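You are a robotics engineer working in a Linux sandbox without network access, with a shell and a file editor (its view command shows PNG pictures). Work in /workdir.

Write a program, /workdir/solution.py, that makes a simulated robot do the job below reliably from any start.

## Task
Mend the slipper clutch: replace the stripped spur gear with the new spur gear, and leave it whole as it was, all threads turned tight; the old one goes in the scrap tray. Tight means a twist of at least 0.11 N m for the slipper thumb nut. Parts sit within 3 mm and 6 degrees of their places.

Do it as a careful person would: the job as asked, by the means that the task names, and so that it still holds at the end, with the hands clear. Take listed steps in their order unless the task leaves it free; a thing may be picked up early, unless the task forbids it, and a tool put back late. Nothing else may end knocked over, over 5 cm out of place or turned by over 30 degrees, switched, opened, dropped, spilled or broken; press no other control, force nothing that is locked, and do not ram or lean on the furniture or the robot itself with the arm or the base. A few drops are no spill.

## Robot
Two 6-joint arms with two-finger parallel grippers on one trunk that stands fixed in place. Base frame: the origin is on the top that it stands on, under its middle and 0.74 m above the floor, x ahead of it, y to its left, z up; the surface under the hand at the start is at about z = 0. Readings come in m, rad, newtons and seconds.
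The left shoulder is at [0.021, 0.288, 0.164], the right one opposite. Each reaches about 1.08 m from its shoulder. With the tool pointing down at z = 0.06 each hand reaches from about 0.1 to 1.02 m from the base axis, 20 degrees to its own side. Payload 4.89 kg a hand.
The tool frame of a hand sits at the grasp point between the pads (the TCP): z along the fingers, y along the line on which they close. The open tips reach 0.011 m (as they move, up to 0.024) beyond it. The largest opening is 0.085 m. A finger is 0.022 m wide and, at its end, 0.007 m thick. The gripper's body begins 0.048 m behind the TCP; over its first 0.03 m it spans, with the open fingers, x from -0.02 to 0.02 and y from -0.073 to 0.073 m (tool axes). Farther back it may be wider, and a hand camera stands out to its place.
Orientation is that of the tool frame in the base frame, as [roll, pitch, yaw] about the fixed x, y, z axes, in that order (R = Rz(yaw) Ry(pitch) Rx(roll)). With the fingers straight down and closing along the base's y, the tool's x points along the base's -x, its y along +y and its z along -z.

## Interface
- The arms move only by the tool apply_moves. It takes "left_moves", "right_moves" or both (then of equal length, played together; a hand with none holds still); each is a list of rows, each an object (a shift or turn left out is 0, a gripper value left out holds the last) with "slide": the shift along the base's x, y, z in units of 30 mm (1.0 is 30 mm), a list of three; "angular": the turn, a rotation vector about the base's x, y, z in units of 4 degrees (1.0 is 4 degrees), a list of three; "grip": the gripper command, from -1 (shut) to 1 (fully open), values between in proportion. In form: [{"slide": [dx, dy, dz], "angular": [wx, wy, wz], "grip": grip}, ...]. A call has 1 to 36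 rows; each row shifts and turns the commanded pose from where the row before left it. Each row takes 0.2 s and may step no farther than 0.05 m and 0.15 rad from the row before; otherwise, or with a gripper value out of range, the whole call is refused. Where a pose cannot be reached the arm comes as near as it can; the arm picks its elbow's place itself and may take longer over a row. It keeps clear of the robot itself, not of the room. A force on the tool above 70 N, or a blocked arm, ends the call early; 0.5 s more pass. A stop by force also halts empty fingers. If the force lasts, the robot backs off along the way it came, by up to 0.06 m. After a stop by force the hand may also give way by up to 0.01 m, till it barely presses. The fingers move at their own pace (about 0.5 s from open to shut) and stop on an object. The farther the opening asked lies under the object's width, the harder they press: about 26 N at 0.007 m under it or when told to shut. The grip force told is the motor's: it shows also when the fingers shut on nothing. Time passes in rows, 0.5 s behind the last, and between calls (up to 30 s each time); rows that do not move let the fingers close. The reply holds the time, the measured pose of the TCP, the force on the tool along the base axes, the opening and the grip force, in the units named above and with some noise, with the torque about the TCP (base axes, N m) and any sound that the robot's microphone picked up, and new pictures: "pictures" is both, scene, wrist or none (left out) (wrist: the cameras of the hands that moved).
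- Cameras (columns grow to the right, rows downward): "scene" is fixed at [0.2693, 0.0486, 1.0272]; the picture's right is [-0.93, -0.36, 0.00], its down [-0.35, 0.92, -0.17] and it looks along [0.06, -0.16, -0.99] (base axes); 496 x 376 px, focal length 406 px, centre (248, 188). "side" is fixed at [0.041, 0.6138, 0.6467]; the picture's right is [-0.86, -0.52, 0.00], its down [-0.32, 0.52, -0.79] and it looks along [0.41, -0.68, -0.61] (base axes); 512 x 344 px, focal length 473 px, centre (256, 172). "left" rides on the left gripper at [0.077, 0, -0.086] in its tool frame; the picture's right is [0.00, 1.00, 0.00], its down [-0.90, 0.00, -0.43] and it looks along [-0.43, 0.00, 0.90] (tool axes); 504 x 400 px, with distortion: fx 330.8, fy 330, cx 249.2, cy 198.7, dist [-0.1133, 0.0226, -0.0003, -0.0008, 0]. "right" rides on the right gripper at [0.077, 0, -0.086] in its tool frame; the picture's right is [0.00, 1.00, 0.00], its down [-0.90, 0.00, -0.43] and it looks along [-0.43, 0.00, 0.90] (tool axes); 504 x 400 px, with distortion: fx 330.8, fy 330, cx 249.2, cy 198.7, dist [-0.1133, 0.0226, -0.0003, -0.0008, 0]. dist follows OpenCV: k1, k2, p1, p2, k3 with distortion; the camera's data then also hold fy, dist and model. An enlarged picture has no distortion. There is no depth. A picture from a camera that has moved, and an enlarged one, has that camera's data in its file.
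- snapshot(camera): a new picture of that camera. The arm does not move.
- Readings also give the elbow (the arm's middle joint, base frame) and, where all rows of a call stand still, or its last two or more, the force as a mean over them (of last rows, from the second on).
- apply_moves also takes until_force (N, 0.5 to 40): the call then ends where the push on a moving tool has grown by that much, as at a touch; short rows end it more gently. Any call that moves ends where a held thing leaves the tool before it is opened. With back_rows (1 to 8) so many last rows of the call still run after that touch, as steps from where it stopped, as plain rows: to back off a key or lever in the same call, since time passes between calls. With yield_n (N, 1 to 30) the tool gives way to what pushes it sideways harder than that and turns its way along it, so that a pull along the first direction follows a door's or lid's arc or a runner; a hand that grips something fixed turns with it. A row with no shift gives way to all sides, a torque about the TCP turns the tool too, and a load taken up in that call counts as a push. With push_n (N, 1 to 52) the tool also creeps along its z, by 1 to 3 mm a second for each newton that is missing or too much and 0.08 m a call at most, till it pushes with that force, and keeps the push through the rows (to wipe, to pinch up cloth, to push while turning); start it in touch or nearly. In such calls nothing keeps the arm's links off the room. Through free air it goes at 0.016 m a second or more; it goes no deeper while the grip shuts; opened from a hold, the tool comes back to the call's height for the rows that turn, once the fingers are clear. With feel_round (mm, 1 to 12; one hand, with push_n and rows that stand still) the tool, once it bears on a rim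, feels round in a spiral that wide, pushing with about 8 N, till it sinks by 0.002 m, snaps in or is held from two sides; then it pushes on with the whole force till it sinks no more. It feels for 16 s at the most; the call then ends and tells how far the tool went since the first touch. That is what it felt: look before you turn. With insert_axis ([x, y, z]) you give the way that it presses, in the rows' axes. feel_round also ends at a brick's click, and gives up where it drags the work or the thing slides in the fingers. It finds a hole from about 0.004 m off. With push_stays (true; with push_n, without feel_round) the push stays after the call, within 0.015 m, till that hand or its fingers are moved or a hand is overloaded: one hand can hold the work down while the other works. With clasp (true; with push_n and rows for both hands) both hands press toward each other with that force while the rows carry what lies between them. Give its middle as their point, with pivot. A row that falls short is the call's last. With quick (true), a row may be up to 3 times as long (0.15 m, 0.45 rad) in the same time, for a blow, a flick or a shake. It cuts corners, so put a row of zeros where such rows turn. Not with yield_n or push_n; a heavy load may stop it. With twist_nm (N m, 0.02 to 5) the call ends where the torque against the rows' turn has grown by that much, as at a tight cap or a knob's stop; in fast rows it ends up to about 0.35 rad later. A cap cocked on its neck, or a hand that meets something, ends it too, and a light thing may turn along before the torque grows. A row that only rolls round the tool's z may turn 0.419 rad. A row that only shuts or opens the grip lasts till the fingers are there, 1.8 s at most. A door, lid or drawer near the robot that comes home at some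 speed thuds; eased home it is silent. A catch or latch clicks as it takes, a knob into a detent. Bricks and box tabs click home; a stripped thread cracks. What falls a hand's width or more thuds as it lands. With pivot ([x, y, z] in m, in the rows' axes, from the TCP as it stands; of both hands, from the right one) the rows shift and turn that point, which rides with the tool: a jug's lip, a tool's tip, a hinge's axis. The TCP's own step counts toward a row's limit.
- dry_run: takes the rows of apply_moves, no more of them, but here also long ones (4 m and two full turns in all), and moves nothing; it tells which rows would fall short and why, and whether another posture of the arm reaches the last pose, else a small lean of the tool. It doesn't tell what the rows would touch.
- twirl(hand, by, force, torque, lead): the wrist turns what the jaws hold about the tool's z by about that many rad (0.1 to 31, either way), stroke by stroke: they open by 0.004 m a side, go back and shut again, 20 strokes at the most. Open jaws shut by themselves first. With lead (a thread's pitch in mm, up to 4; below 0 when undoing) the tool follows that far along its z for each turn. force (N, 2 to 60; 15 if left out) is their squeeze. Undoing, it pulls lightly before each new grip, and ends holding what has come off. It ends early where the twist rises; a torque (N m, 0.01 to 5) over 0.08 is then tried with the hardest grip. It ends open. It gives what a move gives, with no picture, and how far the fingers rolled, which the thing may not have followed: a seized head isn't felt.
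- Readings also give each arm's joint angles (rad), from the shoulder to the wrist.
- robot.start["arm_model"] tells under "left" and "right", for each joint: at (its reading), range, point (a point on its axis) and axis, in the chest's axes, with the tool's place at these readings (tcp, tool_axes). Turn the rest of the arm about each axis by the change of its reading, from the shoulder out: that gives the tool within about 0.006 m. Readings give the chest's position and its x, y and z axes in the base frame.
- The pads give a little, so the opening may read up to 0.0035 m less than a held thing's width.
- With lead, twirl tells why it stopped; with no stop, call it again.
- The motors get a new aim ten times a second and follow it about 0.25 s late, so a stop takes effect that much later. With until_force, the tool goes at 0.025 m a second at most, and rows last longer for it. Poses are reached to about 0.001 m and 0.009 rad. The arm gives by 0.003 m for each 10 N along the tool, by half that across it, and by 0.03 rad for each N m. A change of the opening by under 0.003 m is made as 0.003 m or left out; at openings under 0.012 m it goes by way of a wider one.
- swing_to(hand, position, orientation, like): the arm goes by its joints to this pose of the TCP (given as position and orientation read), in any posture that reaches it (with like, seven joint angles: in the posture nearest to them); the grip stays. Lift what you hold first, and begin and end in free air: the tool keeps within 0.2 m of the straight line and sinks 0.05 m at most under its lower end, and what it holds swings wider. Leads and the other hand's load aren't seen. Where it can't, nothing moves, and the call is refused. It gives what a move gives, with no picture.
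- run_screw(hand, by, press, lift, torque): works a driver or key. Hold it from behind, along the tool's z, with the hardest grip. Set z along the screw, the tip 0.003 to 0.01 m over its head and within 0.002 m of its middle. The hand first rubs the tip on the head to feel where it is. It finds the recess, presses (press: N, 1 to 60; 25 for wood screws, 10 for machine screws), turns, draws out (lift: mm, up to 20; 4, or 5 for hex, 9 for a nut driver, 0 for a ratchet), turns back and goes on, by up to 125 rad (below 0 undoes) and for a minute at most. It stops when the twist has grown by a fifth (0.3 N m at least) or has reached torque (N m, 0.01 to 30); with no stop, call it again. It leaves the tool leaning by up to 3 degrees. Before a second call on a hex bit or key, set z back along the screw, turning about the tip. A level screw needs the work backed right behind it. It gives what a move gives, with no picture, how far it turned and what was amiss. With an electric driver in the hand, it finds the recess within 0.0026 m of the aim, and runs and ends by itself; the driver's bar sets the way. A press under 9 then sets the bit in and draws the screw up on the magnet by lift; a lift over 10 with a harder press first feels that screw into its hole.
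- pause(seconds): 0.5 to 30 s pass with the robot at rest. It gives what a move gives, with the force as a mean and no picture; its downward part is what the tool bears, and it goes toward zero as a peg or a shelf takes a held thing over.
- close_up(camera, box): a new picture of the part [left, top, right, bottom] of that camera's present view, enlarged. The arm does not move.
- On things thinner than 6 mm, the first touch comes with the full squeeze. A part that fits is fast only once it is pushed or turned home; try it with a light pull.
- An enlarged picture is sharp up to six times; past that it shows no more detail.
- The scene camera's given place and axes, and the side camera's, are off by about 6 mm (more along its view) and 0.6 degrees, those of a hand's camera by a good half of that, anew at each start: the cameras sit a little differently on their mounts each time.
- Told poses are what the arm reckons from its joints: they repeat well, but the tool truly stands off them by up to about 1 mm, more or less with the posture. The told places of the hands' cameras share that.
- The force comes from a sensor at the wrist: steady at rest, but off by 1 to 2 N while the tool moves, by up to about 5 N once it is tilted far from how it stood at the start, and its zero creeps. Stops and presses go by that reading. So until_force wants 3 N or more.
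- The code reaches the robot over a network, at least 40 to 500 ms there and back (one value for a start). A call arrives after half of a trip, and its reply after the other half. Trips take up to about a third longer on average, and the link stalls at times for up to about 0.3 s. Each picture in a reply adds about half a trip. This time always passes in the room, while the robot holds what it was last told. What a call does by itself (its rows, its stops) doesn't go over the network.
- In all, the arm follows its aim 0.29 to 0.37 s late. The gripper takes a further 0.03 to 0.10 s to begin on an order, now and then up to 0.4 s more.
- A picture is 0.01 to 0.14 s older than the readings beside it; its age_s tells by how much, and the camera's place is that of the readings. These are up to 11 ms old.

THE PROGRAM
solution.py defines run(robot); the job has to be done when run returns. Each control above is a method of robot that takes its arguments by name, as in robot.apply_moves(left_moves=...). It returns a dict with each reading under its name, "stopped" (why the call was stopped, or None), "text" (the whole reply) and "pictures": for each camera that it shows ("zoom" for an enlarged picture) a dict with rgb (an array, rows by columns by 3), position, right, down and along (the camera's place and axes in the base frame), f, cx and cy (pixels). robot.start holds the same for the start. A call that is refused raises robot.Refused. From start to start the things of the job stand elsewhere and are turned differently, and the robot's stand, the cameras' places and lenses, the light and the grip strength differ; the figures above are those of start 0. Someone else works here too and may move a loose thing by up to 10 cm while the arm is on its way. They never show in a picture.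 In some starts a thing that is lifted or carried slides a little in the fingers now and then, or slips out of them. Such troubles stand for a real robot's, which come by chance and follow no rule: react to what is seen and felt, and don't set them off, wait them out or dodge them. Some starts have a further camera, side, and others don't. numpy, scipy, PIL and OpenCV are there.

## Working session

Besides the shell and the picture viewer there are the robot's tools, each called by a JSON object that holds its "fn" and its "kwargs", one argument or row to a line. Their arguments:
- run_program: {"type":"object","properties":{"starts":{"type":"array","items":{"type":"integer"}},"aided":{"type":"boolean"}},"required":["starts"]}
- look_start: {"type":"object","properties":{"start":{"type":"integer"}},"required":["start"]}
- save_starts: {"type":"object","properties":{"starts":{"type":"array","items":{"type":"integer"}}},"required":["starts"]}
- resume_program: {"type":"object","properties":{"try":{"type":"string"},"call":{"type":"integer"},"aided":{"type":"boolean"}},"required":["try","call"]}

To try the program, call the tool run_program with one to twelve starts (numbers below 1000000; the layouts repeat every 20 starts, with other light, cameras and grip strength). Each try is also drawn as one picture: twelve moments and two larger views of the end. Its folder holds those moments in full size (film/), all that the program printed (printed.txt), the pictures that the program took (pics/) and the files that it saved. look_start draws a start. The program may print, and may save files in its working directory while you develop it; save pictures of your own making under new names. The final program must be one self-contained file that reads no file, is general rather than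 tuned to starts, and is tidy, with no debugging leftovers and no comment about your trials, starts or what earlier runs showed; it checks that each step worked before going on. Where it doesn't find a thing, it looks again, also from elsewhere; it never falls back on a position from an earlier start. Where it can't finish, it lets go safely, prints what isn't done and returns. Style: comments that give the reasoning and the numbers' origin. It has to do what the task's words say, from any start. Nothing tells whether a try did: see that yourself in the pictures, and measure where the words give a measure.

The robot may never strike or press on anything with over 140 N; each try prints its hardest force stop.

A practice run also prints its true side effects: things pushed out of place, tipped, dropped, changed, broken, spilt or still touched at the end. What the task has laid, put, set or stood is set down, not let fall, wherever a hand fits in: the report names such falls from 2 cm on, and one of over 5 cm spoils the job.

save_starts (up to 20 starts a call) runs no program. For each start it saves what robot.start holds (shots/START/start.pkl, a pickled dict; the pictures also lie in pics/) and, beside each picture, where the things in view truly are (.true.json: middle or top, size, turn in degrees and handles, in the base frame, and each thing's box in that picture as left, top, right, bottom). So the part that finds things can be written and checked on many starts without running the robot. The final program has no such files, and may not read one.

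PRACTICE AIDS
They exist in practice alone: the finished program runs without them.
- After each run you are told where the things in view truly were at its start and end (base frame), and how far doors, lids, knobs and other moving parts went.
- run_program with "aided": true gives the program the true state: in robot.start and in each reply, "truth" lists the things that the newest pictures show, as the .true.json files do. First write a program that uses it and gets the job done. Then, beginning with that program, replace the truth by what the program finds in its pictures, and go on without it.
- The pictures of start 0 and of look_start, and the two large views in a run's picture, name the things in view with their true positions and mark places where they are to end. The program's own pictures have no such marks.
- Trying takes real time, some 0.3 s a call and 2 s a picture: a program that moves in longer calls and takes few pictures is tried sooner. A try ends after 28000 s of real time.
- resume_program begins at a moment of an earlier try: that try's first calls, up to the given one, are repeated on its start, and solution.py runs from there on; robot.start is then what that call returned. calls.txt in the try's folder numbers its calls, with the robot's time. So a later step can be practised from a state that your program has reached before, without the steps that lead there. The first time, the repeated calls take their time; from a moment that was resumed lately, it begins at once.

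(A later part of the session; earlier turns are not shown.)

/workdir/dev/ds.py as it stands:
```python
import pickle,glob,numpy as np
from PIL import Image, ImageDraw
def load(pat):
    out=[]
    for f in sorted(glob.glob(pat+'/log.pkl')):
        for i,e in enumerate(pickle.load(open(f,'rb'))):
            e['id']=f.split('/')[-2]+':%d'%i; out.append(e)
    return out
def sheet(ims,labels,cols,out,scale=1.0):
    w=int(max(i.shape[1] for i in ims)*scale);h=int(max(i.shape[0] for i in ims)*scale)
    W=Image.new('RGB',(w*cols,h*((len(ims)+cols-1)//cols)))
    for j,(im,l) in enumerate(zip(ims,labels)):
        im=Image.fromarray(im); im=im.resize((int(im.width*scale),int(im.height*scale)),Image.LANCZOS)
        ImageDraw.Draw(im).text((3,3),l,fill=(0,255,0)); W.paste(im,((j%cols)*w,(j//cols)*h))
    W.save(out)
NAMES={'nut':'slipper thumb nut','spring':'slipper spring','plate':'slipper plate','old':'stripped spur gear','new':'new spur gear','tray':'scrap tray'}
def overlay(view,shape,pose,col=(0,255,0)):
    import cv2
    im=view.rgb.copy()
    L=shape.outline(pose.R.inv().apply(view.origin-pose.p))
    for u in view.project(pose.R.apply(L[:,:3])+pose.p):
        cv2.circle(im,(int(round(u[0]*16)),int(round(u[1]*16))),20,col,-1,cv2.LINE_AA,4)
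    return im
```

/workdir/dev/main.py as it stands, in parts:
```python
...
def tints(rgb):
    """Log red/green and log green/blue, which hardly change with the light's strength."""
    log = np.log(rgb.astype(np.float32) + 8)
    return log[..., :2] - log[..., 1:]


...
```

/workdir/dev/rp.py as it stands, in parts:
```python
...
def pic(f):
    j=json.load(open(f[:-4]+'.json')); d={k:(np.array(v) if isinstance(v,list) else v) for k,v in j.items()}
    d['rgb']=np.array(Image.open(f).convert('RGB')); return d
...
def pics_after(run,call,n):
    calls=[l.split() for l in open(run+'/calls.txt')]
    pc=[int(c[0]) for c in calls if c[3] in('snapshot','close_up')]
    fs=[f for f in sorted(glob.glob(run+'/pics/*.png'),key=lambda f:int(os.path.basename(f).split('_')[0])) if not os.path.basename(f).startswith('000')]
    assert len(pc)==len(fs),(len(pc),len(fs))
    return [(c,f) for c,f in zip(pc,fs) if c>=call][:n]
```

{"fn": "run_program", "kwargs": {
  "starts": [39,41,46,102,131,151,169,123,105,144,116,160],
  "aided": true
}}

```text
start 39: the program ran to its end; ended at 1076 s after 424 calls; force stops 0; side effects: none; picture: runs/024_start39/film.png
truly, at the start (base frame, m): new spur gear middle [0.212, 0.217, 0.02], turned -90.0 degrees; slipper plate middle [0.212, 0.082, 0.093], turned -90.0 degrees; slipper spring middle [0.212, 0.082, 0.105], turned -90.0 degrees; slipper thumb nut middle [0.212, 0.082, 0.119], turned -90.0 degrees; stripped spur gear middle [0.212, 0.082, 0.085], turned -90.0 degrees; scrap tray top [0.212, -0.078, 0.013], turned -90.0 degrees; leaflet middle [0.48, 0.048, 0.133], turned -90.0 degrees
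truly, at the end (base frame, m): new spur gear middle [0.211, 0.082, 0.085], turned -90.0 degrees; slipper plate middle [0.211, 0.082, 0.093], turned -90.0 degrees; slipper spring middle [0.211, 0.082, 0.105], turned -98.0 degrees; slipper thumb nut middle [0.211, 0.082, 0.119], turned 73.0 degrees; stripped spur gear middle [0.209, -0.078, 0.016], turned 0.0 degrees; scrap tray top [0.212, -0.078, 0.013], turned -90.0 degrees; clamped gearbox middle [0.203, 0.078, 0.065], turned -90.0 degrees; leaflet middle [0.48, 0.048, 0.133], turned -90.0 degrees; repair board middle [0.212, 0.082, 0.012], turned -90.0 degrees; scrap tray middle [0.212, -0.078, 0.018], turned -90.0 degrees
fitting the plate: the hand was stopped on its way
MOVED spring to [ 57. -70.] clear 8 rise 0 floor 9 call 248
fitting the spring: the spring is not where it should be
MOVED thumb nut to [ 25. 135.] clear 4 rise 0 floor 9 call 322
screwing on the thumb nut: the thumb nut is not where it should be
The clutch is mended.
END t=1076 calls=424 cpu=30

start 41: the program ran to its end; ended at 1180 s after 513 calls; force stops 0; side effects: none; picture: runs/024_start41/film.png
truly, at the start (base frame, m): new spur gear middle [0.212, 0.117, 0.02], turned -90.0 degrees; slipper plate middle [0.212, -0.018, 0.093], turned -90.0 degrees; slipper spring middle [0.212, -0.018, 0.105], turned -90.0 degrees; slipper thumb nut middle [0.212, -0.018, 0.119], turned -90.0 degrees; stripped spur gear middle [0.212, -0.018, 0.085], turned -90.0 degrees; scrap tray top [0.212, -0.178, 0.013], turned -90.0 degrees; leaflet middle [0.473, -0.027, 0.133], turned -96.0 degrees; scrap tray middle [0.212, -0.178, 0.018], turned -90.0 degrees
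truly, at the end (base frame, m): new spur gear middle [0.213, -0.018, 0.085], turned -90.0 degrees; slipper plate middle [0.212, -0.018, 0.093], turned -105.0 degrees; slipper spring middle [0.212, -0.018, 0.105], turned -128.0 degrees; slipper thumb nut middle [0.212, -0.018, 0.119], turned -45.0 degrees; stripped spur gear middle [0.21, -0.179, 0.016], turned -2.0 degrees; scrap tray top [0.212, -0.179, 0.013], turned -90.0 degrees; clamped gearbox middle [0.204, -0.022, 0.065], turned -90.0 degrees; leaflet middle [0.473, -0.027, 0.133], turned -96.0 degrees; repair board middle [0.212, -0.018, 0.012], turned -90.0 degrees; scrap tray middle [0.212, -0.179, 0.018], turned -90.0 degrees
MOVED plate to [ 80. 141.] clear 5 rise 0 floor 9 call 218
fitting the plate: the plate is not where it should be
MOVED spring to [ 94. -14.] clear 34 rise 3 floor 9 call 293
fitting the spring: the spring is not where it should be
MOVED thumb nut to [ 31. 137.] clear 10 rise 0 floor 9 call 417
screwing on the thumb nut: the thumb nut is not where it should be
The clutch is mended.
END t=1180 calls=513 cpu=64

start 46: the program ran to its end; ended at 1113 s after 465 calls; force stops 0; side effects: none; picture: runs/024_start46/film.png
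truly, at the start (base frame, m): new spur gear middle [0.162, 0.167, 0.02], turned -90.0 degrees; slipper plate middle [0.162, 0.032, 0.093], turned -90.0 degrees; slipper spring middle [0.162, 0.032, 0.105], turned -90.0 degrees; slipper thumb nut middle [0.162, 0.032, 0.119], turned -90.0 degrees; stripped spur gear middle [0.162, 0.032, 0.085], turned -90.0 degrees; scrap tray top [0.162, -0.128, 0.013], turned -90.0 degrees; leaflet middle [0.425, 0.037, 0.133], turned -84.0 degrees
truly, at the end (base frame, m): new spur gear middle [0.161, 0.032, 0.085], turned -90.0 degrees; slipper plate middle [0.161, 0.033, 0.093], turned -90.0 degrees; slipper spring middle [0.161, 0.032, 0.105], turned -90.0 degrees; slipper thumb nut middle [0.162, 0.033, 0.119], turned 59.0 degrees; stripped spur gear middle [0.157, -0.125, 0.016], turned -1.0 degrees; scrap tray top [0.162, -0.126, 0.013], turned -90.0 degrees; clamped gearbox middle [0.154, 0.029, 0.065], turned -90.0 degrees; leaflet middle [0.425, 0.037, 0.133], turned -84.0 degrees; repair board middle [0.162, 0.032, 0.012], turned -90.0 degrees; scrap tray middle [0.162, -0.126, 0.018], turned -90.0 degrees
MOVED plate to [ 26. -93.] clear 3 rise 0 floor 9 call 221
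fitting the plate: the plate is not where it should be
MOVED spring to [ 55. -38.] clear 7 rise 0 floor 9 call 292
fitting the spring: the spring is not where it should be
MOVED thumb nut to [ -6. 160.] clear 5 rise 0 floor 9 call 363
screwing on the thumb nut: the thumb nut is not where it should be
The clutch is mended.
END t=1113 calls=465 cpu=101

start 102: the program ran to its end; ended at 780 s after 356 calls; force stops 0; side effects: none; picture: runs/024_start102/film.png
truly, at the start (base frame, m): new spur gear middle [0.312, 0.217, 0.02], turned -90.0 degrees; slipper plate middle [0.312, 0.082, 0.093], turned -90.0 degrees; slipper thumb nut middle [0.312, 0.082, 0.119], turned -90.0 degrees; stripped spur gear middle [0.312, 0.082, 0.085], turned -90.0 degrees; scrap tray top [0.312, -0.078, 0.013], turned -90.0 degrees; leaflet middle [0.559, 0.176, 0.133], turned -85.0 degrees; scrap tray middle [0.312, -0.078, 0.018], turned -90.0 degrees; clamped gearbox middle [0.304, 0.078, 0.065], turned -90.0 degrees
truly, at the end (base frame, m): new spur gear middle [0.312, 0.081, 0.085], turned -90.0 degrees; slipper plate middle [0.293, 0.244, 0.014], turned -90.0 degrees; slipper spring middle [0.236, 0.178, 0.016], turned -90.0 degrees; slipper thumb nut middle [0.381, 0.192, 0.016], turned 90.0 degrees; stripped spur gear middle [0.309, -0.079, 0.016], turned -1.0 degrees; scrap tray top [0.312, -0.079, 0.013], turned -90.0 degrees; scrap tray middle [0.312, -0.079, 0.018], turned -90.0 degrees; clamped gearbox middle [0.304, 0.078, 0.065], turned -90.0 degrees; repair board middle [0.312, 0.082, 0.012], turned -90.0 degrees
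MOVED plate to [-18. 162.] clear 8 rise 0 floor 9 call 204
fitting the plate: the plate is not where it should be
fitting the plate: the fingers cannot get at the plate
fitting the plate: the fingers cannot get at the plate
fitting the plate: the plate is not where it should be
fitting the plate: the plate is not where it should be
fitting the plate: the fingers cannot get at the plate
fitting the plate: the plate is not where it should be
Not done: fitting the plate; fitting the spring; screwing on the thumb nut; tightening the thumb nut; checking the tray
END t=780 calls=356 cpu=138

start 131: the program ran to its end; ended at 1052 s after 432 calls; force stops 0; side effects: none; picture: runs/024_start131/film.png
truly, at the start (base frame, m): new spur gear middle [0.312, 0.217, 0.02], turned -90.0 degrees; slipper plate middle [0.312, 0.082, 0.093], turned -90.0 degrees; slipper thumb nut middle [0.312, 0.082, 0.119], turned -90.0 degrees; stripped spur gear middle [0.312, 0.082, 0.085], turned -90.0 degrees; scrap tray top [0.312, -0.078, 0.013], turned -90.0 degrees; leaflet middle [0.581, 0.149, 0.133], turned -78.0 degrees; scrap tray middle [0.312, -0.078, 0.018], turned -90.0 degrees; clamped gearbox middle [0.304, 0.078, 0.065], turned -90.0 degrees
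truly, at the end (base frame, m): new spur gear middle [0.312, 0.082, 0.085], turned -90.0 degrees; slipper plate middle [0.312, 0.082, 0.093], turned -90.0 degrees; slipper thumb nut middle [0.312, 0.083, 0.119], turned 34.0 degrees; stripped spur gear middle [0.309, -0.077, 0.016], turned 0.0 degrees; scrap tray top [0.312, -0.077, 0.013], turned -90.0 degrees; clamped gearbox middle [0.304, 0.079, 0.065], turned -91.0 degrees; leaflet middle [0.581, 0.149, 0.133], turned -78.0 degrees; repair board middle [0.312, 0.082, 0.012], turned -90.0 degrees; scrap tray middle [0.312, -0.077, 0.018], turned -90.0 degrees
fitting the plate: the hand was stopped on its way
MOVED spring to [-28.  77.] clear 8 rise 0 floor 9 call 241
fitting the spring: the spring is not where it should be
MOVED thumb nut to [-15. 156.] clear 5 rise 0 floor 9 call 325
screwing on the thumb nut: the thumb nut is not where it should be
The clutch is mended.
END t=1052 calls=432 cpu=52

start 151: the program ran to its end; ended at 1127 s after 457 calls; force stops 0; side effects: none; picture: runs/024_start151/film.png
truly, at the start (base frame, m): new spur gear middle [0.312, 0.217, 0.02], turned -90.0 degrees; slipper plate middle [0.312, 0.082, 0.093], turned -90.0 degrees; slipper thumb nut middle [0.312, 0.082, 0.119], turned -90.0 degrees; stripped spur gear middle [0.312, 0.082, 0.085], turned -90.0 degrees; scrap tray top [0.312, -0.078, 0.013], turned -90.0 degrees; leaflet middle [0.581, 0.149, 0.133], turned -78.0 degrees; scrap tray middle [0.312, -0.078, 0.018], turned -90.0 degrees; clamped gearbox middle [0.304, 0.078, 0.065], turned -90.0 degrees; repair board middle [0.312, 0.082, 0.012], turned -90.0 degrees
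truly, at the end (base frame, m): new spur gear middle [0.312, 0.082, 0.085], turned -90.0 degrees; slipper plate middle [0.312, 0.082, 0.093], turned -90.0 degrees; slipper spring middle [0.313, 0.082, 0.105], turned -98.0 degrees; slipper thumb nut middle [0.312, 0.082, 0.119], turned -168.0 degrees; stripped spur gear middle [0.308, -0.078, 0.016], turned 0.0 degrees; scrap tray top [0.312, -0.078, 0.013], turned -90.0 degrees; clamped gearbox middle [0.304, 0.078, 0.065], turned -90.0 degrees; leaflet middle [0.581, 0.149, 0.133], turned -78.0 degrees; repair board middle [0.312, 0.082, 0.012], turned -90.0 degrees; scrap tray middle [0.312, -0.078, 0.018], turned -90.0 degrees
MOVED plate to [ 32. 255.] clear 99 rise 0 floor 0 call 209
fitting the plate: the plate is not where it should be
MOVED spring to [-59.  61.] clear 10 rise 0 floor 9 call 280
fitting the spring: the spring is not where it should be
MOVED thumb nut to [63. 61.] clear 9 rise 0 floor 9 call 352
screwing on the thumb nut: the thumb nut is not where it should be
The clutch is mended.
END t=1127 calls=457 cpu=39

start 169: the program ran to its end; ended at 665 s after 322 calls; force stops 0; side effects: none; picture: runs/024_start169/film.png
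truly, at the start (base frame, m): new spur gear middle [0.262, 0.167, 0.02], turned -90.0 degrees; slipper plate middle [0.262, 0.032, 0.093], turned -90.0 degrees; slipper thumb nut middle [0.262, 0.032, 0.119], turned -90.0 degrees; stripped spur gear middle [0.262, 0.032, 0.085], turned -90.0 degrees; scrap tray top [0.262, -0.128, 0.013], turned -90.0 degrees; leaflet middle [0.493, 0.123, 0.133], turned -93.0 degrees; scrap tray middle [0.262, -0.128, 0.018], turned -90.0 degrees; clamped gearbox middle [0.254, 0.028, 0.065], turned -90.0 degrees; repair board middle [0.262, 0.032, 0.012], turned -90.0 degrees
truly, at the end (base frame, m): new spur gear middle [0.262, 0.032, 0.085], turned -90.0 degrees; slipper plate middle [0.243, 0.241, 0.014], turned -90.0 degrees; slipper spring middle [0.338, 0.128, 0.016], turned -45.0 degrees; slipper thumb nut middle [0.191, 0.143, 0.016], turned 91.0 degrees; stripped spur gear middle [0.261, -0.126, 0.016], turned 0.0 degrees; scrap tray top [0.262, -0.127, 0.013], turned -90.0 degrees; scrap tray middle [0.262, -0.127, 0.018], turned -90.0 degrees; clamped gearbox middle [0.254, 0.028, 0.065], turned -90.0 degrees; repair board middle [0.262, 0.032, 0.012], turned -90.0 degrees; leaflet middle [0.493, 0.123, 0.133], turned -93.0 degrees
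MOVED plate to [-19. 209.] clear 52 rise 0 floor 9 call 210
fitting the plate: the plate is not where it should be
fitting the plate: the plate is not where it should be
fitting the plate: the plate is not in any picture
fitting the plate: the plate is not in any picture
fitting the plate: the plate is not in any picture
fitting the plate: the plate is not where it should be
fitting the plate: the plate is not in any picture
moving clear: the hand was stopped on its way
moving clear: the hand was stopped on its way
moving clear: the hand was stopped on its way
moving clear: the hand was stopped on its way
moving clear: the hand was stopped on its way
moving clear: the hand was stopped on its way
moving clear: the hand was stopped on its way
Not done: fitting the plate; fitting the spring; screwing on the thumb nut; tightening the thumb nut; checking the tray
END t=665 calls=322 cpu=61

start 123: the program ran to its end; ended at 1149 s after 439 calls; force stops 0; side effects: none; picture: runs/024_start123/film.png
truly, at the start (base frame, m): new spur gear middle [0.212, 0.067, 0.02], turned -90.0 degrees; slipper plate middle [0.212, -0.068, 0.093], turned -90.0 degrees; slipper spring middle [0.212, -0.068, 0.105], turned -90.0 degrees; slipper thumb nut middle [0.212, -0.068, 0.119], turned -90.0 degrees; stripped spur gear middle [0.212, -0.068, 0.085], turned -90.0 degrees; scrap tray top [0.212, -0.228, 0.013], turned -90.0 degrees; leaflet middle [0.469, -0.166, 0.133], turned -97.0 degrees; scrap tray middle [0.212, -0.228, 0.018], turned -90.0 degrees
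truly, at the end (base frame, m): new spur gear middle [0.212, -0.068, 0.085], turned -90.0 degrees; slipper plate middle [0.212, -0.068, 0.093], turned -82.0 degrees; slipper spring middle [0.212, -0.068, 0.105], turned -82.0 degrees; slipper thumb nut middle [0.212, -0.067, 0.119], turned 19.0 degrees; stripped spur gear middle [0.215, -0.227, 0.016], turned -180.0 degrees; scrap tray top [0.212, -0.227, 0.013], turned -90.0 degrees; clamped gearbox middle [0.204, -0.071, 0.065], turned -90.0 degrees; leaflet middle [0.469, -0.166, 0.133], turned -97.0 degrees; repair board middle [0.212, -0.068, 0.012], turned -90.0 degrees; scrap tray middle [0.212, -0.227, 0.018], turned -90.0 degrees
MOVED plate to [ 92. 133.] clear 4 rise 3 floor 9 call 207
fitting the plate: the plate is not where it should be
MOVED spring to [ 91. -18.] clear 34 rise 0 floor 9 call 277
fitting the spring: the spring is not where it should be
MOVED thumb nut to [72. 45.] clear 10 rise 0 floor 9 call 350
screwing on the thumb nut: the thumb nut is not where it should be
The clutch is mended.
END t=1149 calls=439 cpu=35

start 105: the program ran to its end; ended at 1099 s after 503 calls; force stops 0; side effects: none; picture: runs/024_start105/film.png
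truly, at the start (base frame, m): new spur gear middle [0.162, 0.217, 0.02], turned -90.0 degrees; slipper plate middle [0.162, 0.082, 0.093], turned -90.0 degrees; slipper thumb nut middle [0.162, 0.082, 0.119], turned -90.0 degrees; stripped spur gear middle [0.162, 0.082, 0.085], turned -90.0 degrees; scrap tray top [0.162, -0.078, 0.013], turned -90.0 degrees; leaflet middle [0.451, 0.085, 0.133], turned -86.0 degrees; clamped gearbox middle [0.154, 0.078, 0.065], turned -90.0 degrees
truly, at the end (base frame, m): new spur gear middle [0.162, 0.082, 0.085], turned -90.0 degrees; slipper plate middle [0.162, 0.083, 0.093], turned -105.0 degrees; slipper thumb nut middle [0.162, 0.083, 0.119], turned -30.0 degrees; stripped spur gear middle [0.161, -0.078, 0.016], turned -1.0 degrees; scrap tray top [0.162, -0.078, 0.013], turned -90.0 degrees; clamped gearbox middle [0.154, 0.079, 0.065], turned -90.0 degrees; repair board middle [0.162, 0.082, 0.012], turned -90.0 degrees; leaflet middle [0.451, 0.085, 0.133], turned -86.0 degrees; scrap tray middle [0.162, -0.078, 0.018], turned -90.0 degrees
MOVED plate to [  58. -160.] clear 5 rise 0 floor 9 call 235
fitting the plate: the plate is not where it should be
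MOVED spring to [72.  6.] clear 7 rise 19 floor 9 call 304
fitting the spring: the spring is not where it should be
MOVED thumb nut to [71. 72.] clear 19 rise 0 floor 9 call 402
screwing on the thumb nut: the thumb nut is not where it should be
The clutch is mended.
END t=1099 calls=503 cpu=53

start 144: the program ran to its end; ended at 951 s after 399 calls; force stops 0; side effects: none; picture: runs/024_start144/film.png
truly, at the start (base frame, m): new spur gear middle [0.162, 0.117, 0.02], turned -90.0 degrees; slipper plate middle [0.162, -0.018, 0.093], turned -90.0 degrees; slipper thumb nut middle [0.162, -0.018, 0.119], turned -90.0 degrees; stripped spur gear middle [0.162, -0.018, 0.085], turned -90.0 degrees; scrap tray top [0.162, -0.178, 0.013], turned -90.0 degrees; leaflet middle [0.435, 0.084, 0.133], turned -103.0 degrees; scrap tray middle [0.162, -0.178, 0.018], turned -90.0 degrees
truly, at the end (base frame, m): new spur gear middle [0.162, -0.017, 0.085], turned -90.0 degrees; slipper plate middle [0.162, -0.017, 0.093], turned -90.0 degrees; slipper thumb nut middle [0.162, -0.017, 0.119], turned -115.0 degrees; stripped spur gear middle [0.16, -0.177, 0.016], turned 0.0 degrees; scrap tray top [0.162, -0.177, 0.013], turned -90.0 degrees; clamped gearbox middle [0.154, -0.021, 0.065], turned -90.0 degrees; repair board middle [0.162, -0.018, 0.012], turned -90.0 degrees; leaflet middle [0.435, 0.084, 0.133], turned -103.0 degrees; scrap tray middle [0.162, -0.177, 0.018], turned -90.0 degrees
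MOVED plate to [ 64. 147.] clear 9 rise 0 floor 9 call 220
fitting the plate: the plate is not where it should be
fitting the spring: the hand was stopped on its way
screwing on the thumb nut: the thumb nut is not where it should be
The clutch is mended.
END t=951 calls=399 cpu=25

start 116: the program ran to its end; ended at 798 s after 362 calls; force stops 0; side effects: none; picture: runs/024_start116/film.png
truly, at the start (base frame, m): new spur gear middle [0.262, 0.067, 0.02], turned -90.0 degrees; slipper plate middle [0.262, -0.068, 0.093], turned -90.0 degrees; slipper thumb nut middle [0.262, -0.068, 0.119], turned -90.0 degrees; stripped spur gear middle [0.262, -0.068, 0.085], turned -90.0 degrees; scrap tray top [0.262, -0.228, 0.013], turned -90.0 degrees; leaflet middle [0.491, -0.195, 0.133], turned -93.0 degrees; clamped gearbox middle [0.254, -0.072, 0.065], turned -90.0 degrees
truly, at the end (base frame, m): new spur gear middle [0.262, -0.068, 0.085], turned -90.0 degrees; slipper plate middle [0.262, -0.068, 0.094], turned -89.0 degrees; slipper spring middle [0.317, -0.074, 0.016], turned 150.0 degrees; slipper thumb nut middle [0.331, 0.04, 0.016], turned 89.0 degrees; stripped spur gear middle [0.259, -0.228, 0.016], turned 11.0 degrees; scrap tray top [0.262, -0.228, 0.013], turned -90.0 degrees; clamped gearbox middle [0.254, -0.072, 0.065], turned -90.0 degrees; leaflet middle [0.491, -0.195, 0.133], turned -93.0 degrees; repair board middle [0.262, -0.068, 0.012], turned -90.0 degrees; scrap tray middle [0.262, -0.228, 0.018], turned -90.0 degrees
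fitting the plate: the plate is not where it should be
MOVED spring to [56. -5.] clear 4 rise 32 floor 9 call 249
fitting the spring: the spring is not where it should be
fitting the spring: the fingers cannot get at the spring
fitting the spring: the fingers cannot get at the spring
fitting the spring: the fingers cannot get at the spring
fitting the spring: the fingers cannot get at the spring
fitting the spring: the fingers cannot get at the spring
fitting the spring: the fingers cannot get at the spring
Not done: fitting the spring; screwing on the thumb nut; tightening the thumb nut; checking the tray
END t=798 calls=362 cpu=89

start 160: the program ran to its end; ended at 1034 s after 447 calls; force stops 0; side effects: none; picture: runs/024_start160/film.png
truly, at the start (base frame, m): new spur gear middle [0.262, 0.117, 0.02], turned -90.0 degrees; slipper plate middle [0.262, -0.018, 0.093], turned -90.0 degrees; slipper spring middle [0.262, -0.018, 0.105], turned -90.0 degrees; slipper thumb nut middle [0.262, -0.018, 0.119], turned -90.0 degrees; stripped spur gear middle [0.262, -0.018, 0.085], turned -90.0 degrees; scrap tray top [0.262, -0.178, 0.013], turned -90.0 degrees; leaflet middle [0.517, 0.057, 0.133], turned -88.0 degrees
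truly, at the end (base frame, m): new spur gear middle [0.262, -0.019, 0.085], turned -90.0 degrees; slipper plate middle [0.261, -0.019, 0.093], turned 22.0 degrees; slipper spring middle [0.261, -0.02, 0.105], turned -75.0 degrees; slipper thumb nut middle [0.262, -0.019, 0.119], turned 50.0 degrees; stripped spur gear middle [0.259, -0.176, 0.016], turned 0.0 degrees; scrap tray top [0.262, -0.177, 0.013], turned -90.0 degrees; clamped gearbox middle [0.254, -0.023, 0.065], turned -90.0 degrees; leaflet middle [0.517, 0.057, 0.133], turned -88.0 degrees; repair board middle [0.262, -0.019, 0.012], turned -90.0 degrees; scrap tray middle [0.262, -0.177, 0.018], turned -90.0 degrees
MOVED plate to [ 75. 246.] clear 109 rise 7 floor 0 call 196
fitting the plate: the plate is not where it should be
MOVED spring to [-60.  64.] clear 12 rise 0 floor 9 call 268
fitting the spring: the spring is not where it should be
MOVED thumb nut to [ 22. 155.] clear 9 rise 0 floor 9 call 345
screwing on the thumb nut: the thumb nut is not where it should be
The clutch is mended.
END t=1034 calls=447 cpu=43
```

```bash
cd /workdir/runs && for s in 102 169; do echo == $s; grep -v colour 024_start$s/out.txt | sed -n '/MOVED plate/,$p' | cut -c1-230; done; grep -H SHORT 024*/out.txt | grep -v start169 | cut -c1-260
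```

```text
== 102
MOVED plate to [-18. 162.] clear 8 rise 0 floor 9 call 204
  plan_grasp #205 t=484 plate -> [ 66.  186.2  33.5] tilt 180 yaw 90 sc 0.00 0.0460
  see #210 t=492 plate -> None
fitting the plate: the plate is not where it should be
  identify #216 t=500 plate -> None
  identify #217 t=500 plate -> [ -17.3 -131.8  -14.5] tilt 72 yaw -47 sc 0.47 | err [   1.3 -293.7  -28.5] tilt 0
  identify #218 t=500 plate -> [ -12.1 -190.5   43.1] tilt 62 yaw -125 sc 0.64 | err [   6.5 -352.4   29.1] tilt 0
  identify #219 t=500 plate -> [  15.9 -120.1   31. ] tilt 107 yaw -91 sc 0.50 | err [  34.6 -281.9   17. ] tilt 0
  identify #220 t=500 plate -> [  11.8 -184.7   34.5] tilt 64 yaw -54 sc 0.62 | err [  30.5 -346.6   20.5] tilt 0
  measure #231 t=525 plate -> [ -17.3 -123.4    1.8] tilt 84 yaw 91 sc 0.37 | err [   1.3 -285.3  -12.2] tilt 0
fitting the plate: the fingers cannot get at the plate
  identify #237 t=541 plate -> None
  identify #238 t=541 plate -> [ -13.5 -131.2  -12.4] tilt 107 yaw -90 sc 0.62 | err [   5.1 -293.   -26.4] tilt 0
  identify #239 t=541 plate -> [ -10.9 -189.7   44.4] tilt 62 yaw -125 sc 0.65 | err [   7.7 -351.6   30.4] tilt 0
  identify #240 t=541 plate -> [  12.8 -119.2   32.7] tilt 107 yaw -90 sc 0.50 | err [  31.4 -281.1   18.7] tilt 0
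  identify #241 t=541 plate -> [  15.2 -206.    -8.1] tilt 63 yaw -54 sc 0.60 | err [  33.9 -367.9  -22.1] tilt 0
  measure #252 t=565 plate -> [ -13.9 -121.7    9.1] tilt 89 yaw 86 sc 0.37 | err [   4.8 -283.6   -4.9] tilt 0
fitting the plate: the fingers cannot get at the plate
  identify #258 t=581 plate -> None
  identify #259 t=581 plate -> [ -12.7 -110.8   44.9] tilt 106 yaw -90 sc 0.68 | err [   5.9 -272.7   30.9] tilt 0
  identify #260 t=581 plate -> [ -11.8 -189.5   44.9] tilt 62 yaw -125 sc 0.65 | err [   6.8 -351.4   30.9] tilt 0
  identify #261 t=581 plate -> [  11.9 -125.3   31.5] tilt 108 yaw -90 sc 0.45 | err [  30.6 -287.2   17.5] tilt 0
  identify #262 t=581 plate -> [  18.  -209.    -7.5] tilt 63 yaw -126 sc 0.59 | err [  36.6 -370.8  -21.5] tilt 0
  measure #273 t=606 plate -> [ -12.2 -112.9   35.7] tilt 88 yaw 89 sc 0.46 | err [   6.4 -274.7   21.7] tilt 0
  plan_grasp #274 t=606 plate -> [ -12.  -128.2   51.2] tilt 130 yaw 91 sc 0.00 0.0460
  see #279 t=625 plate -> None
fitting the plate: the plate is not where it should be
  identify #285 t=634 plate -> None
  identify #286 t=634 plate -> [ -13.7 -110.8   44.9] tilt 106 yaw -90 sc 0.67 | err [   4.9 -272.7   30.9] tilt 0
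  identify #287 t=634 plate -> [ -11.  -189.6   44.7] tilt 62 yaw -125 sc 0.65 | err [   7.6 -351.5   30.7] tilt 0
  identify #288 t=634 plate -> [  15.8 -119.5   32.8] tilt 107 yaw -90 sc 0.49 | err [  34.4 -281.4   18.8] tilt 0
  identify #289 t=634 plate -> [  15.6 -209.4   -9.2] tilt 63 yaw -126 sc 0.60 | err [  34.3 -371.3  -23.2] tilt 0
  measure #300 t=660 plate -> [ -11.8 -112.5   39.6] tilt 89 yaw 90 sc 0.44 | err [   6.8 -274.3   25.6] tilt 0
  plan_grasp #301 t=660 plate -> [ -11.1 -125.3   54.9] tilt 140 yaw -87 sc 0.00 0.0460
  see #307 t=683 plate -> None
fitting the plate: the plate is not where it should be
  identify #313 t=692 plate -> None
  identify #314 t=692 plate -> [ -16.7 -130.9  -12.5] tilt 107 yaw -89 sc 0.62 | err [   1.9 -292.7  -26.5] tilt 0
  identify #315 t=692 plate -> [ -12.  -190.1   43.8] tilt 62 yaw -125 sc 0.65 | err [   6.6 -351.9   29.8] tilt 0
  identify #316 t=692 plate -> [  15.  -118.7   35.5] tilt 107 yaw -91 sc 0.51 | err [  33.6 -280.5   21.5] tilt 0
  identify #317 t=692 plate -> [  16.2 -201.3    1.4] tilt 63 yaw -54 sc 0.61 | err [  34.8 -363.1  -12.6] tilt 0
  measure #328 t=718 plate -> [ -11.7 -122.9    1.8] tilt 82 yaw 91 sc 0.38 | err [   6.9 -284.7  -12.2] tilt 0
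fitting the plate: the fingers cannot get at the plate
  identify #334 t=734 plate -> None
  identify #335 t=734 plate -> [ -11.2 -111.    44.8] tilt 106 yaw -90 sc 0.68 | err [   7.4 -272.8   30.8] tilt 0
  identify #336 t=734 plate -> [ -11.4 -189.5   44.9] tilt 62 yaw -125 sc 0.66 | err [   7.2 -351.3   30.9] tilt 0
  identify #337 t=734 plate -> [  15.3 -118.5   35.8] tilt 107 yaw -91 sc 0.52 | err [  33.9 -280.3   21.8] tilt 0
  identify #338 t=734 plate -> [  13.  -190.4   22.9] tilt 64 yaw -54 sc 0.60 | err [  31.6 -352.3    8.9] tilt 0
  measure #349 t=759 plate -> [  -2.2 -112.5   41. ] tilt 88 yaw 90 sc 0.47 | err [  16.4 -274.4   27. ] tilt 0
  plan_grasp #350 t=759 plate -> [  -2.1 -127.9   53.9] tilt 130 yaw 90 sc 0.00 0.0460
  see #355 t=777 plate -> None
fitting the plate: the plate is not where it should be
Not done: fitting the plate; fitting the spring; screwing on the thumb nut; tightening the thumb nut; checking the tray
END t=780 calls=356 cpu=138
== 169
MOVED plate to [-19. 209.] clear 52 rise 0 floor 9 call 210
  plan_grasp #211 t=490 plate -> [ 66.  184.1  33.5] tilt 180 yaw 90 sc 0.00 0.0460
  see #216 t=499 plate -> None
fitting the plate: the plate is not where it should be
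  identify #222 t=507 plate -> [  15.3 -122.2   15.5] tilt 107 yaw -90 sc 0.57 | err [  34.3 -330.3    1.5] tilt 0
  identify #223 t=507 plate -> [ -10.8 -188.2   44.9] tilt 115 yaw -90 sc 0.60 | err [   8.1 -396.3   30.9] tilt 0
  identify #224 t=507 plate -> [ -17.9 -122.    12. ] tilt 105 yaw -58 sc 0.35 | err [   1.1 -330.2   -2. ] tilt 0
  identify #225 t=507 plate -> [  12.6 -191.7   37.9] tilt 63 yaw -54 sc 0.61 | err [  31.5 -399.8   23.9] tilt 0
  identify #226 t=507 plate -> [ -36.9 -161.2   36.4] tilt 93 yaw -179 sc 0.44 | err [ -18.  -369.3   22.4] tilt 0
  measure #237 t=534 plate -> None
  measure #247 t=554 plate -> [  -5.3 -194.9   39.8] tilt 73 yaw -132 sc 0.43 | err [  13.7 -403.1   25.8] tilt 0
  plan_grasp #248 t=554 plate -> [  -5.2 -210.3   52.7] tilt 130 yaw 90 sc 0.00 0.0460
  see #253 t=571 plate -> None
fitting the plate: the plate is not where it should be
   SHORT #256 [ 257.4 -203.9  310. ] [ 50.1  -0.1 -89.9] off [-45.8   0.3  38.7] [-0.1 -0.4  0.1] [ 1.2  1.2  0.   0.   0.4  1.9 -0.3]
   SHORT #257 [ 257.9 -203.6  310. ] [ 49.7  -0.2 -90. ] off [-41.4  -0.4  37.9] [0.1 0.2 0. ] [ 1.2  1.2  0.   0.   0.4  1.9 -0.3]
   SHORT #258 [ 257.7 -201.5  310. ] [ 49.9  -0.1 -89.9] off [-38.9  -0.6  34.3] [-0.1 -0.2 -0. ] [ 1.2  1.2  0.   0.   0.3  1.9 -0.3]
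   SHORT #259 [ 257.3 -200.3  310. ] [ 49.7  -0.3 -90. ] off [-35.9  -0.2  31.9] [-0.  -0.1 -0.1] [ 1.2  1.1  0.   0.   0.3  1.9 -0.3]
   SHORT #260 [ 257.3 -199.1  310. ] [ 49.6  -0.3 -89.9] off [-33.2  -1.2  29.5] [ 0.  -0.1 -0. ] [ 1.2  1.1  0.   0.   0.3  1.9 -0.3]
fitting the plate: the plate is not in any picture
   SHORT #263 [ 256.3 -198.1  310. ] [ 49.5  -0.3 -89.9] off [-30.1  -0.2  27.6] [-0.1 -0.1 -0. ] [ 1.2  1.1  0.   0.   0.3  1.9 -0.3]
   SHORT #264 [ 256.3 -196.7  310. ] [ 49.4  -0.4 -90. ] off [-27.3  -0.7  24.6] [-0.  -0.1 -0. ] [ 1.2  1.1  0.   0.   0.3  1.9 -0.3]
   SHORT #265 [ 255.9 -195.8  310. ] [ 49.3  -0.4 -90. ] off [-24.5  -0.6  22.5] [-0.1 -0.2 -0. ] [ 1.2  1.1  0.   0.   0.3  1.9 -0.3]
   SHORT #266 [ 255.5 -194.7  310. ] [ 49.1  -0.5 -90. ] off [-21.2  -0.5  20.2] [-0.2 -0.1 -0. ] [ 1.2  1.1  0.   0.   0.3  1.9 -0.3]
   SHORT #267 [ 255.2 -193.3  310. ] [ 49.   -0.7 -90.1] off [-19.3  -0.4  17.9] [ 0.1 -0.1 -0. ] [ 1.2  1.1  0.   0.   0.3  1.9 -0.3]
fitting the plate: the plate is not in any picture
   SHORT #270 [ 255.1 -192.4  310. ] [ 48.9  -0.6 -90.1] off [-16.   -0.6  16. ] [-0.  -0.1 -0. ] [ 1.2  1.1  0.   0.   0.3  1.9 -0.3]
   SHORT #271 [ 254.7 -190.9  310. ] [ 48.8  -0.6 -90.1] off [-13.4  -0.4  13.4] [-0.1 -0.1 -0. ] [ 1.2  1.1  0.   0.   0.3  1.9 -0.3]
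   SHORT #272 [ 254.5 -189.6  310. ] [ 48.7  -0.8 -90.1] off [-11.5  -0.8  10.7] [-0.1 -0.3 -0. ] [ 1.2  1.1  0.   0.   0.3  1.9 -0.3]
   SHORT #273 [ 253.9 -189.2  310. ] [ 48.4  -0.9 -90.2] off [-8.6  0.   9.3] [ 0.  -0.1 -0. ] [ 1.2  1.1  0.   0.   0.3  1.9 -0.3]
   SHORT #274 [ 254.1 -188.   310. ] [ 48.3  -0.9 -90.2] off [-4.1 -0.4  6.6] [-0.  -0.4 -0.1] [ 1.2  1.   0.   0.1  0.4  1.9 -0.3]
fitting the plate: the plate is not in any picture
   SHORT #277 [ 253.8 -185.8  310. ] [ 47.9  -0.9 -90.1] off [-2.6 -0.5  3.5] [-0.  -0.1 -0. ] [ 1.2  1.1  0.   0.1  0.3  1.9 -0.3]
  identify #281 t=601 plate -> [  12.9 -190.4   39.7] tilt 115 yaw -90 sc 0.61 | err [  31.9 -398.6   25.7] tilt 0
  identify #282 t=601 plate -> [ -10.3 -186.4   33.2] tilt 64 yaw -54 sc 0.57 | err [   8.7 -394.5   19.2] tilt 0
  identify #283 t=601 plate -> [  11.  -126.1    1.8] tilt 107 yaw -122 sc 0.32 | err [  29.9 -334.3  -12.2] tilt 0
  identify #284 t=601 plate -> [ -29.4 -130.7   29.3] tilt 66 yaw -180 sc 0.36 | err [ -10.4 -338.8   15.3] tilt 0
  identify #285 t=601 plate -> None
  measure #296 t=626 plate -> [   1.1 -194.8   50.5] tilt 87 yaw 89 sc 0.47 | err [  20.1 -402.9   36.5] tilt 0
  plan_grasp #297 t=626 plate -> [   1.3 -210.1   63.4] tilt 130 yaw 90 sc 0.00 0.0460
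  see #302 t=645 plate -> None
fitting the plate: the plate is not where it should be
   SHORT #305 [ 263.9 -203.8  310. ] [ 50.    0.2 -89.7] off [-48.3  -0.2  41.2] [-0.1 -0.3 -0. ] [ 1.2  1.2  0.   0.   0.4  1.9 -0.3]
   SHORT #306 [ 263.8 -203.3  310. ] [ 49.7   0.  -89.8] off [-43.7  -0.1  39.4] [-0.   0.1  0. ] [ 1.2  1.2  0.   0.   0.4  1.9 -0.3]
   SHORT #307 [ 263.8 -201.5  310. ] [ 49.8   0.  -89.8] off [-40.7  -0.6  36.3] [-0.1 -0.1 -0. ] [ 1.2  1.2  0.   0.   0.4  1.9 -0.3]
   SHORT #308 [ 263.3 -200.   310. ] [ 49.7  -0.  -89.8] off [-38.2  -0.3  34.2] [0. 0. 0.] [ 1.2  1.2  0.   0.   0.3  1.9 -0.3]
   SHORT #309 [ 263.1 -198.6  310. ] [ 49.7  -0.  -89.8] off [-35.4  -0.3  30.9] [ 0.  -0.5 -0.1] [ 1.2  1.1  0.   0.   0.4  1.9 -0.3]
fitting the plate: the plate is not in any picture
   SHORT #310 [ 262.9 -197.9  380. ] [ 49.3  -0.  -89.7] off [-84.6  -0.5  74.5] [-0.1 -0.2 -0. ] [ 1.2  1.1  0.   0.   0.4  1.9 -0.3]
moving clear: the hand was stopped on its way
   SHORT #312 [ 262.8 -196.6  380. ] [ 49.1  -0.1 -89.8] off [-81.5  -0.8  72.3] [ 0.  -0.1 -0. ] [ 1.2  1.1  0.   0.   0.3  1.9 -0.3]
moving clear: the hand was stopped on its way
   SHORT #314 [ 262.5 -195.3  380. ] [ 49.   -0.1 -89.8] off [-78.5  -0.8  69.4] [-0.4 -0.   0.3] [ 1.2  1.1  0.   0.   0.3  1.9 -0.3]
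moving clear: the hand was stopped on its way
   SHORT #316 [ 262.2 -194.4  380. ] [ 49.   -0.6 -90.3] off [-75.4  -0.6  67.3] [-0.1 -0.1 -0. ] [ 1.2  1.1  0.   0.   0.3  1.9 -0.3]
moving clear: the hand was stopped on its way
   SHORT #318 [ 262.1 -193.1  380. ] [ 48.9  -0.6 -90.3] off [-72.2  -0.8  64.6] [-0.1 -0.2 -0. ] [ 1.2  1.1  0.   0.   0.3  1.9 -0.3]
moving clear: the hand was stopped on its way
   SHORT #320 [ 261.9 -191.8  380. ] [ 48.7  -0.8 -90.4] off [-69.   -1.2  62.8] [0. 0. 0.] [ 1.2  1.1  0.   0.   0.3  1.9 -0.3]
moving clear: the hand was stopped on its way
   SHORT #322 [ 261.4 -190.2  380. ] [ 48.7  -0.8 -90.4] off [-66.8  -0.8  60.3] [ 0.  -0.1 -0. ] [ 1.2  1.1  0.   0.   0.3  1.9 -0.3]
moving clear: the hand was stopped on its way
Not done: fitting the plate; fitting the spring; screwing on the thumb nut; tightening the thumb nut; checking the tray
END t=665 calls=322 cpu=61
```

```bash
cd /workdir && cat dev/ds.py | grep -n -A14 "def sheet"; python3 - <<'EOF'
import sys; sys.path.insert(0,'dev')
from rp import *
ims=[]
for run,c in (('runs/024_start102',211),('runs/024_start169',217)):
    for c,f in pics_after(run,c,3):
        print(c,f); ims.append(pic(f)['rgb'])
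Image.fromarray(np.vstack([np.hstack([cv2.resize(i,(504,400)) for i in ims[:3]]),np.hstack([cv2.resize(i,(504,400)) for i in ims[3:]])])).save('dev/v.png')
EOF
```

```text
9:def sheet(ims,labels,cols,out,scale=1.0):
10-    w=int(max(i.shape[1] for i in ims)*scale);h=int(max(i.shape[0] for i in ims)*scale)
11-    W=Image.new('RGB',(w*cols,h*((len(ims)+cols-1)//cols)))
12-    for j,(im,l) in enumerate(zip(ims,labels)):
13-        im=Image.fromarray(im); im=im.resize((int(im.width*scale),int(im.height*scale)),Image.LANCZOS)
14-        ImageDraw.Draw(im).text((3,3),l,fill=(0,255,0)); W.paste(im,((j%cols)*w,(j//cols)*h))
15-    W.save(out)
16-NAMES={'nut':'slipper thumb nut','spring':'slipper spring','plate':'slipper plate','old':'stripped spur gear','new':'new spur gear','tray':'scrap tray'}
17-def overlay(view,shape,pose,col=(0,255,0)):
18-    import cv2
19-    im=view.rgb.copy()
20-    L=shape.outline(pose.R.inv().apply(view.origin-pose.p))
21-    for u in view.project(pose.R.apply(L[:,:3])+pose.p):
22-        cv2.circle(im,(int(round(u[0]*16)),int(round(u[1]*16))),20,col,-1,cv2.LINE_AA,4)
23-    return im
215 runs/024_start102/pics/241_left.png
216 runs/024_start102/pics/242_zoom.png
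217 runs/024_start102/pics/243_zoom.png
221 runs/024_start169/pics/246_left.png
222 runs/024_start169/pics/247_zoom.png
223 runs/024_start169/pics/248_zoom.png
```

View /workdir/dev/v.png

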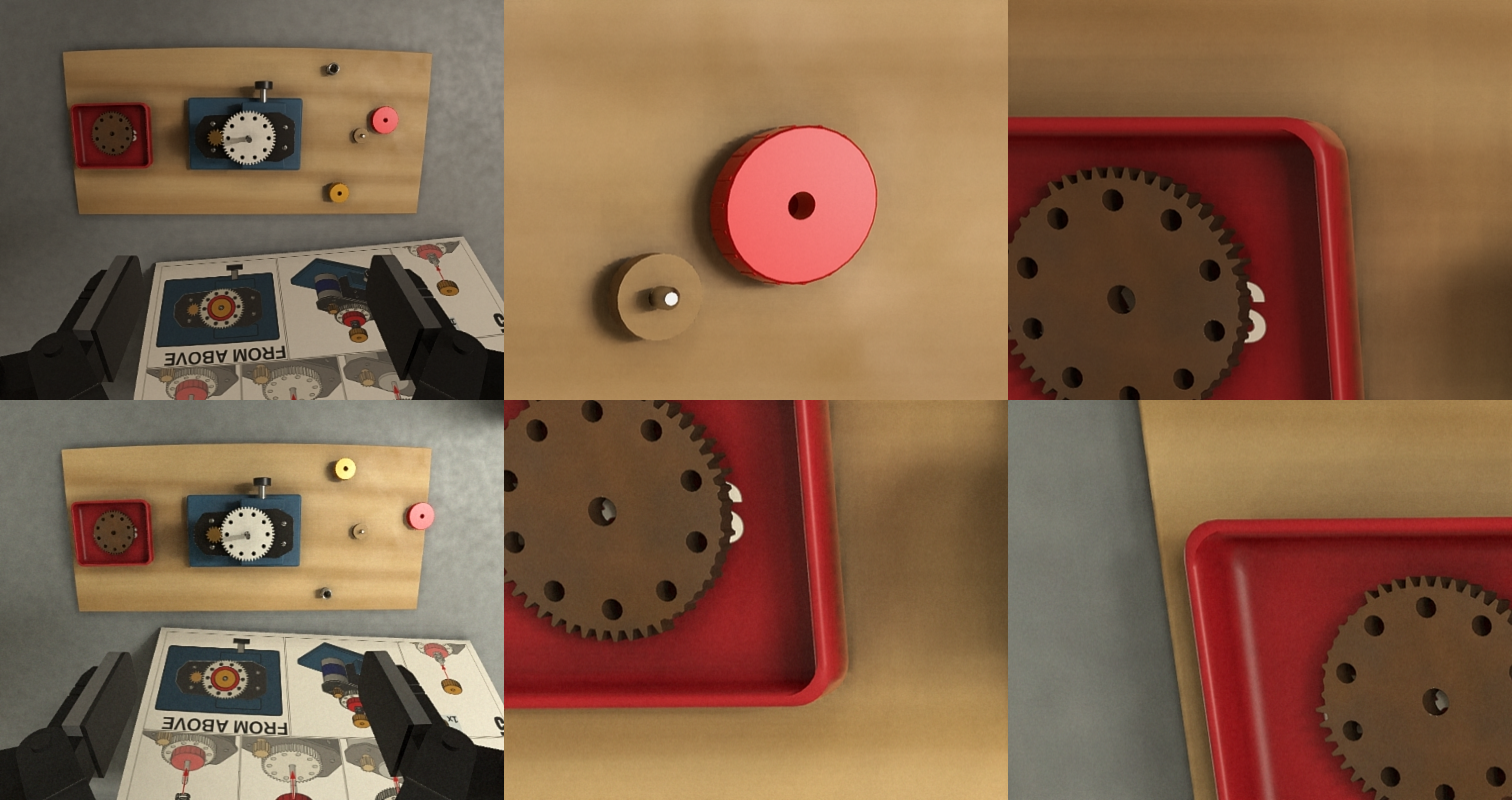

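```bash
cd /workdir && python3 - <<'EOF'
import sys; sys.path.insert(0,'dev')
from rp import *
ims=[];labs=[]
for f in sorted(glob.glob('runs/02[34]*/pics/*_left.png')):
    if '/000_' in f: continue
    p=pic(f); rgb=p['rgb'][:245]; t=tints(cv2.GaussianBlur(rgb,(0,0),1.0))
    for name,m in (('pink',(t[...,0]>0.15)&(np.abs(t[...,1])<0.17)&(rgb[...,1]>125)&(rgb[...,0]>200)&(rgb[...,0].astype(int)-rgb[...,1]>35)),('yel',(t[...,0]<0.2)&(t[...,1]>0.5)&(rgb[...,1]>200))):
        m=cv2.erode(m.astype(np.uint8),np.ones((4,4)))>0
        n,l,st,ce=cv2.connectedComponentsWithStats(m.astype(np.uint8))
        for i in range(1,n):
            if 30<st[i,4]<700 and st[i,2]<32 and st[i,3]<32:
                x,y=ce[i].astype(int)
                if 25<x<479 and y>25:
                    ims.append(cv2.resize(p['rgb'][y-25:y+25,x-25:x+25],(120,120))); labs.append('%s %s'%(name,np.round(np.median(t[l==i],0).astype(float),2).tolist()))
                    print(f[5:],name,(x,y),np.median(rgb[l==i],0),np.median(t[l==i],0))
sheet(ims,labs,12,'dev/v.png')
EOF
```

```text
023_start133/pics/041_left.png yel (np.int64(391), np.int64(148)) [255. 246. 128.] [0.03 0.62]
023_start162/pics/040_left.png yel (np.int64(381), np.int64(144)) [255. 255. 136.] [0.   0.59]
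024_start102/pics/040_left.png yel (np.int64(392), np.int64(137)) [244. 216. 115.] [0.12 0.59]
024_start131/pics/040_left.png yel (np.int64(385), np.int64(147)) [254. 223. 117.] [0.13 0.61]
024_start160/pics/033_left.png pink (np.int64(420), np.int64(222)) [248. 147. 141.] [0.48 0.04]
024_start160/pics/040_left.png yel (np.int64(397), np.int64(146)) [255.  213.5  84.5] [0.17 0.87]
024_start160/pics/233_left.png yel (np.int64(336), np.int64(197)) [255. 228.  86.] [0.11 0.9 ]
024_start160/pics/309_left.png yel (np.int64(342), np.int64(195)) [255. 212.  79.] [0.17 0.9 ]
024_start169/pics/040_left.png yel (np.int64(392), np.int64(135)) [255. 221. 103.] [0.13 0.72]
024_start169/pics/246_left.png pink (np.int64(422), np.int64(116)) [254. 172. 166.] [0.38 0.03]
024_start169/pics/246_left.png yel (np.int64(340), np.int64(66)) [255. 237. 132.] [0.07 0.55]
024_start169/pics/309_left.png pink (np.int64(426), np.int64(63)) [255. 194. 188.] [0.27 0.03]
024_start39/pics/042_left.png yel (np.int64(389), np.int64(141)) [255. 227. 112.] [0.11 0.67]
024_start39/pics/370_left.png yel (np.int64(365), np.int64(154)) [255. 224. 115.] [0.13 0.63]
```

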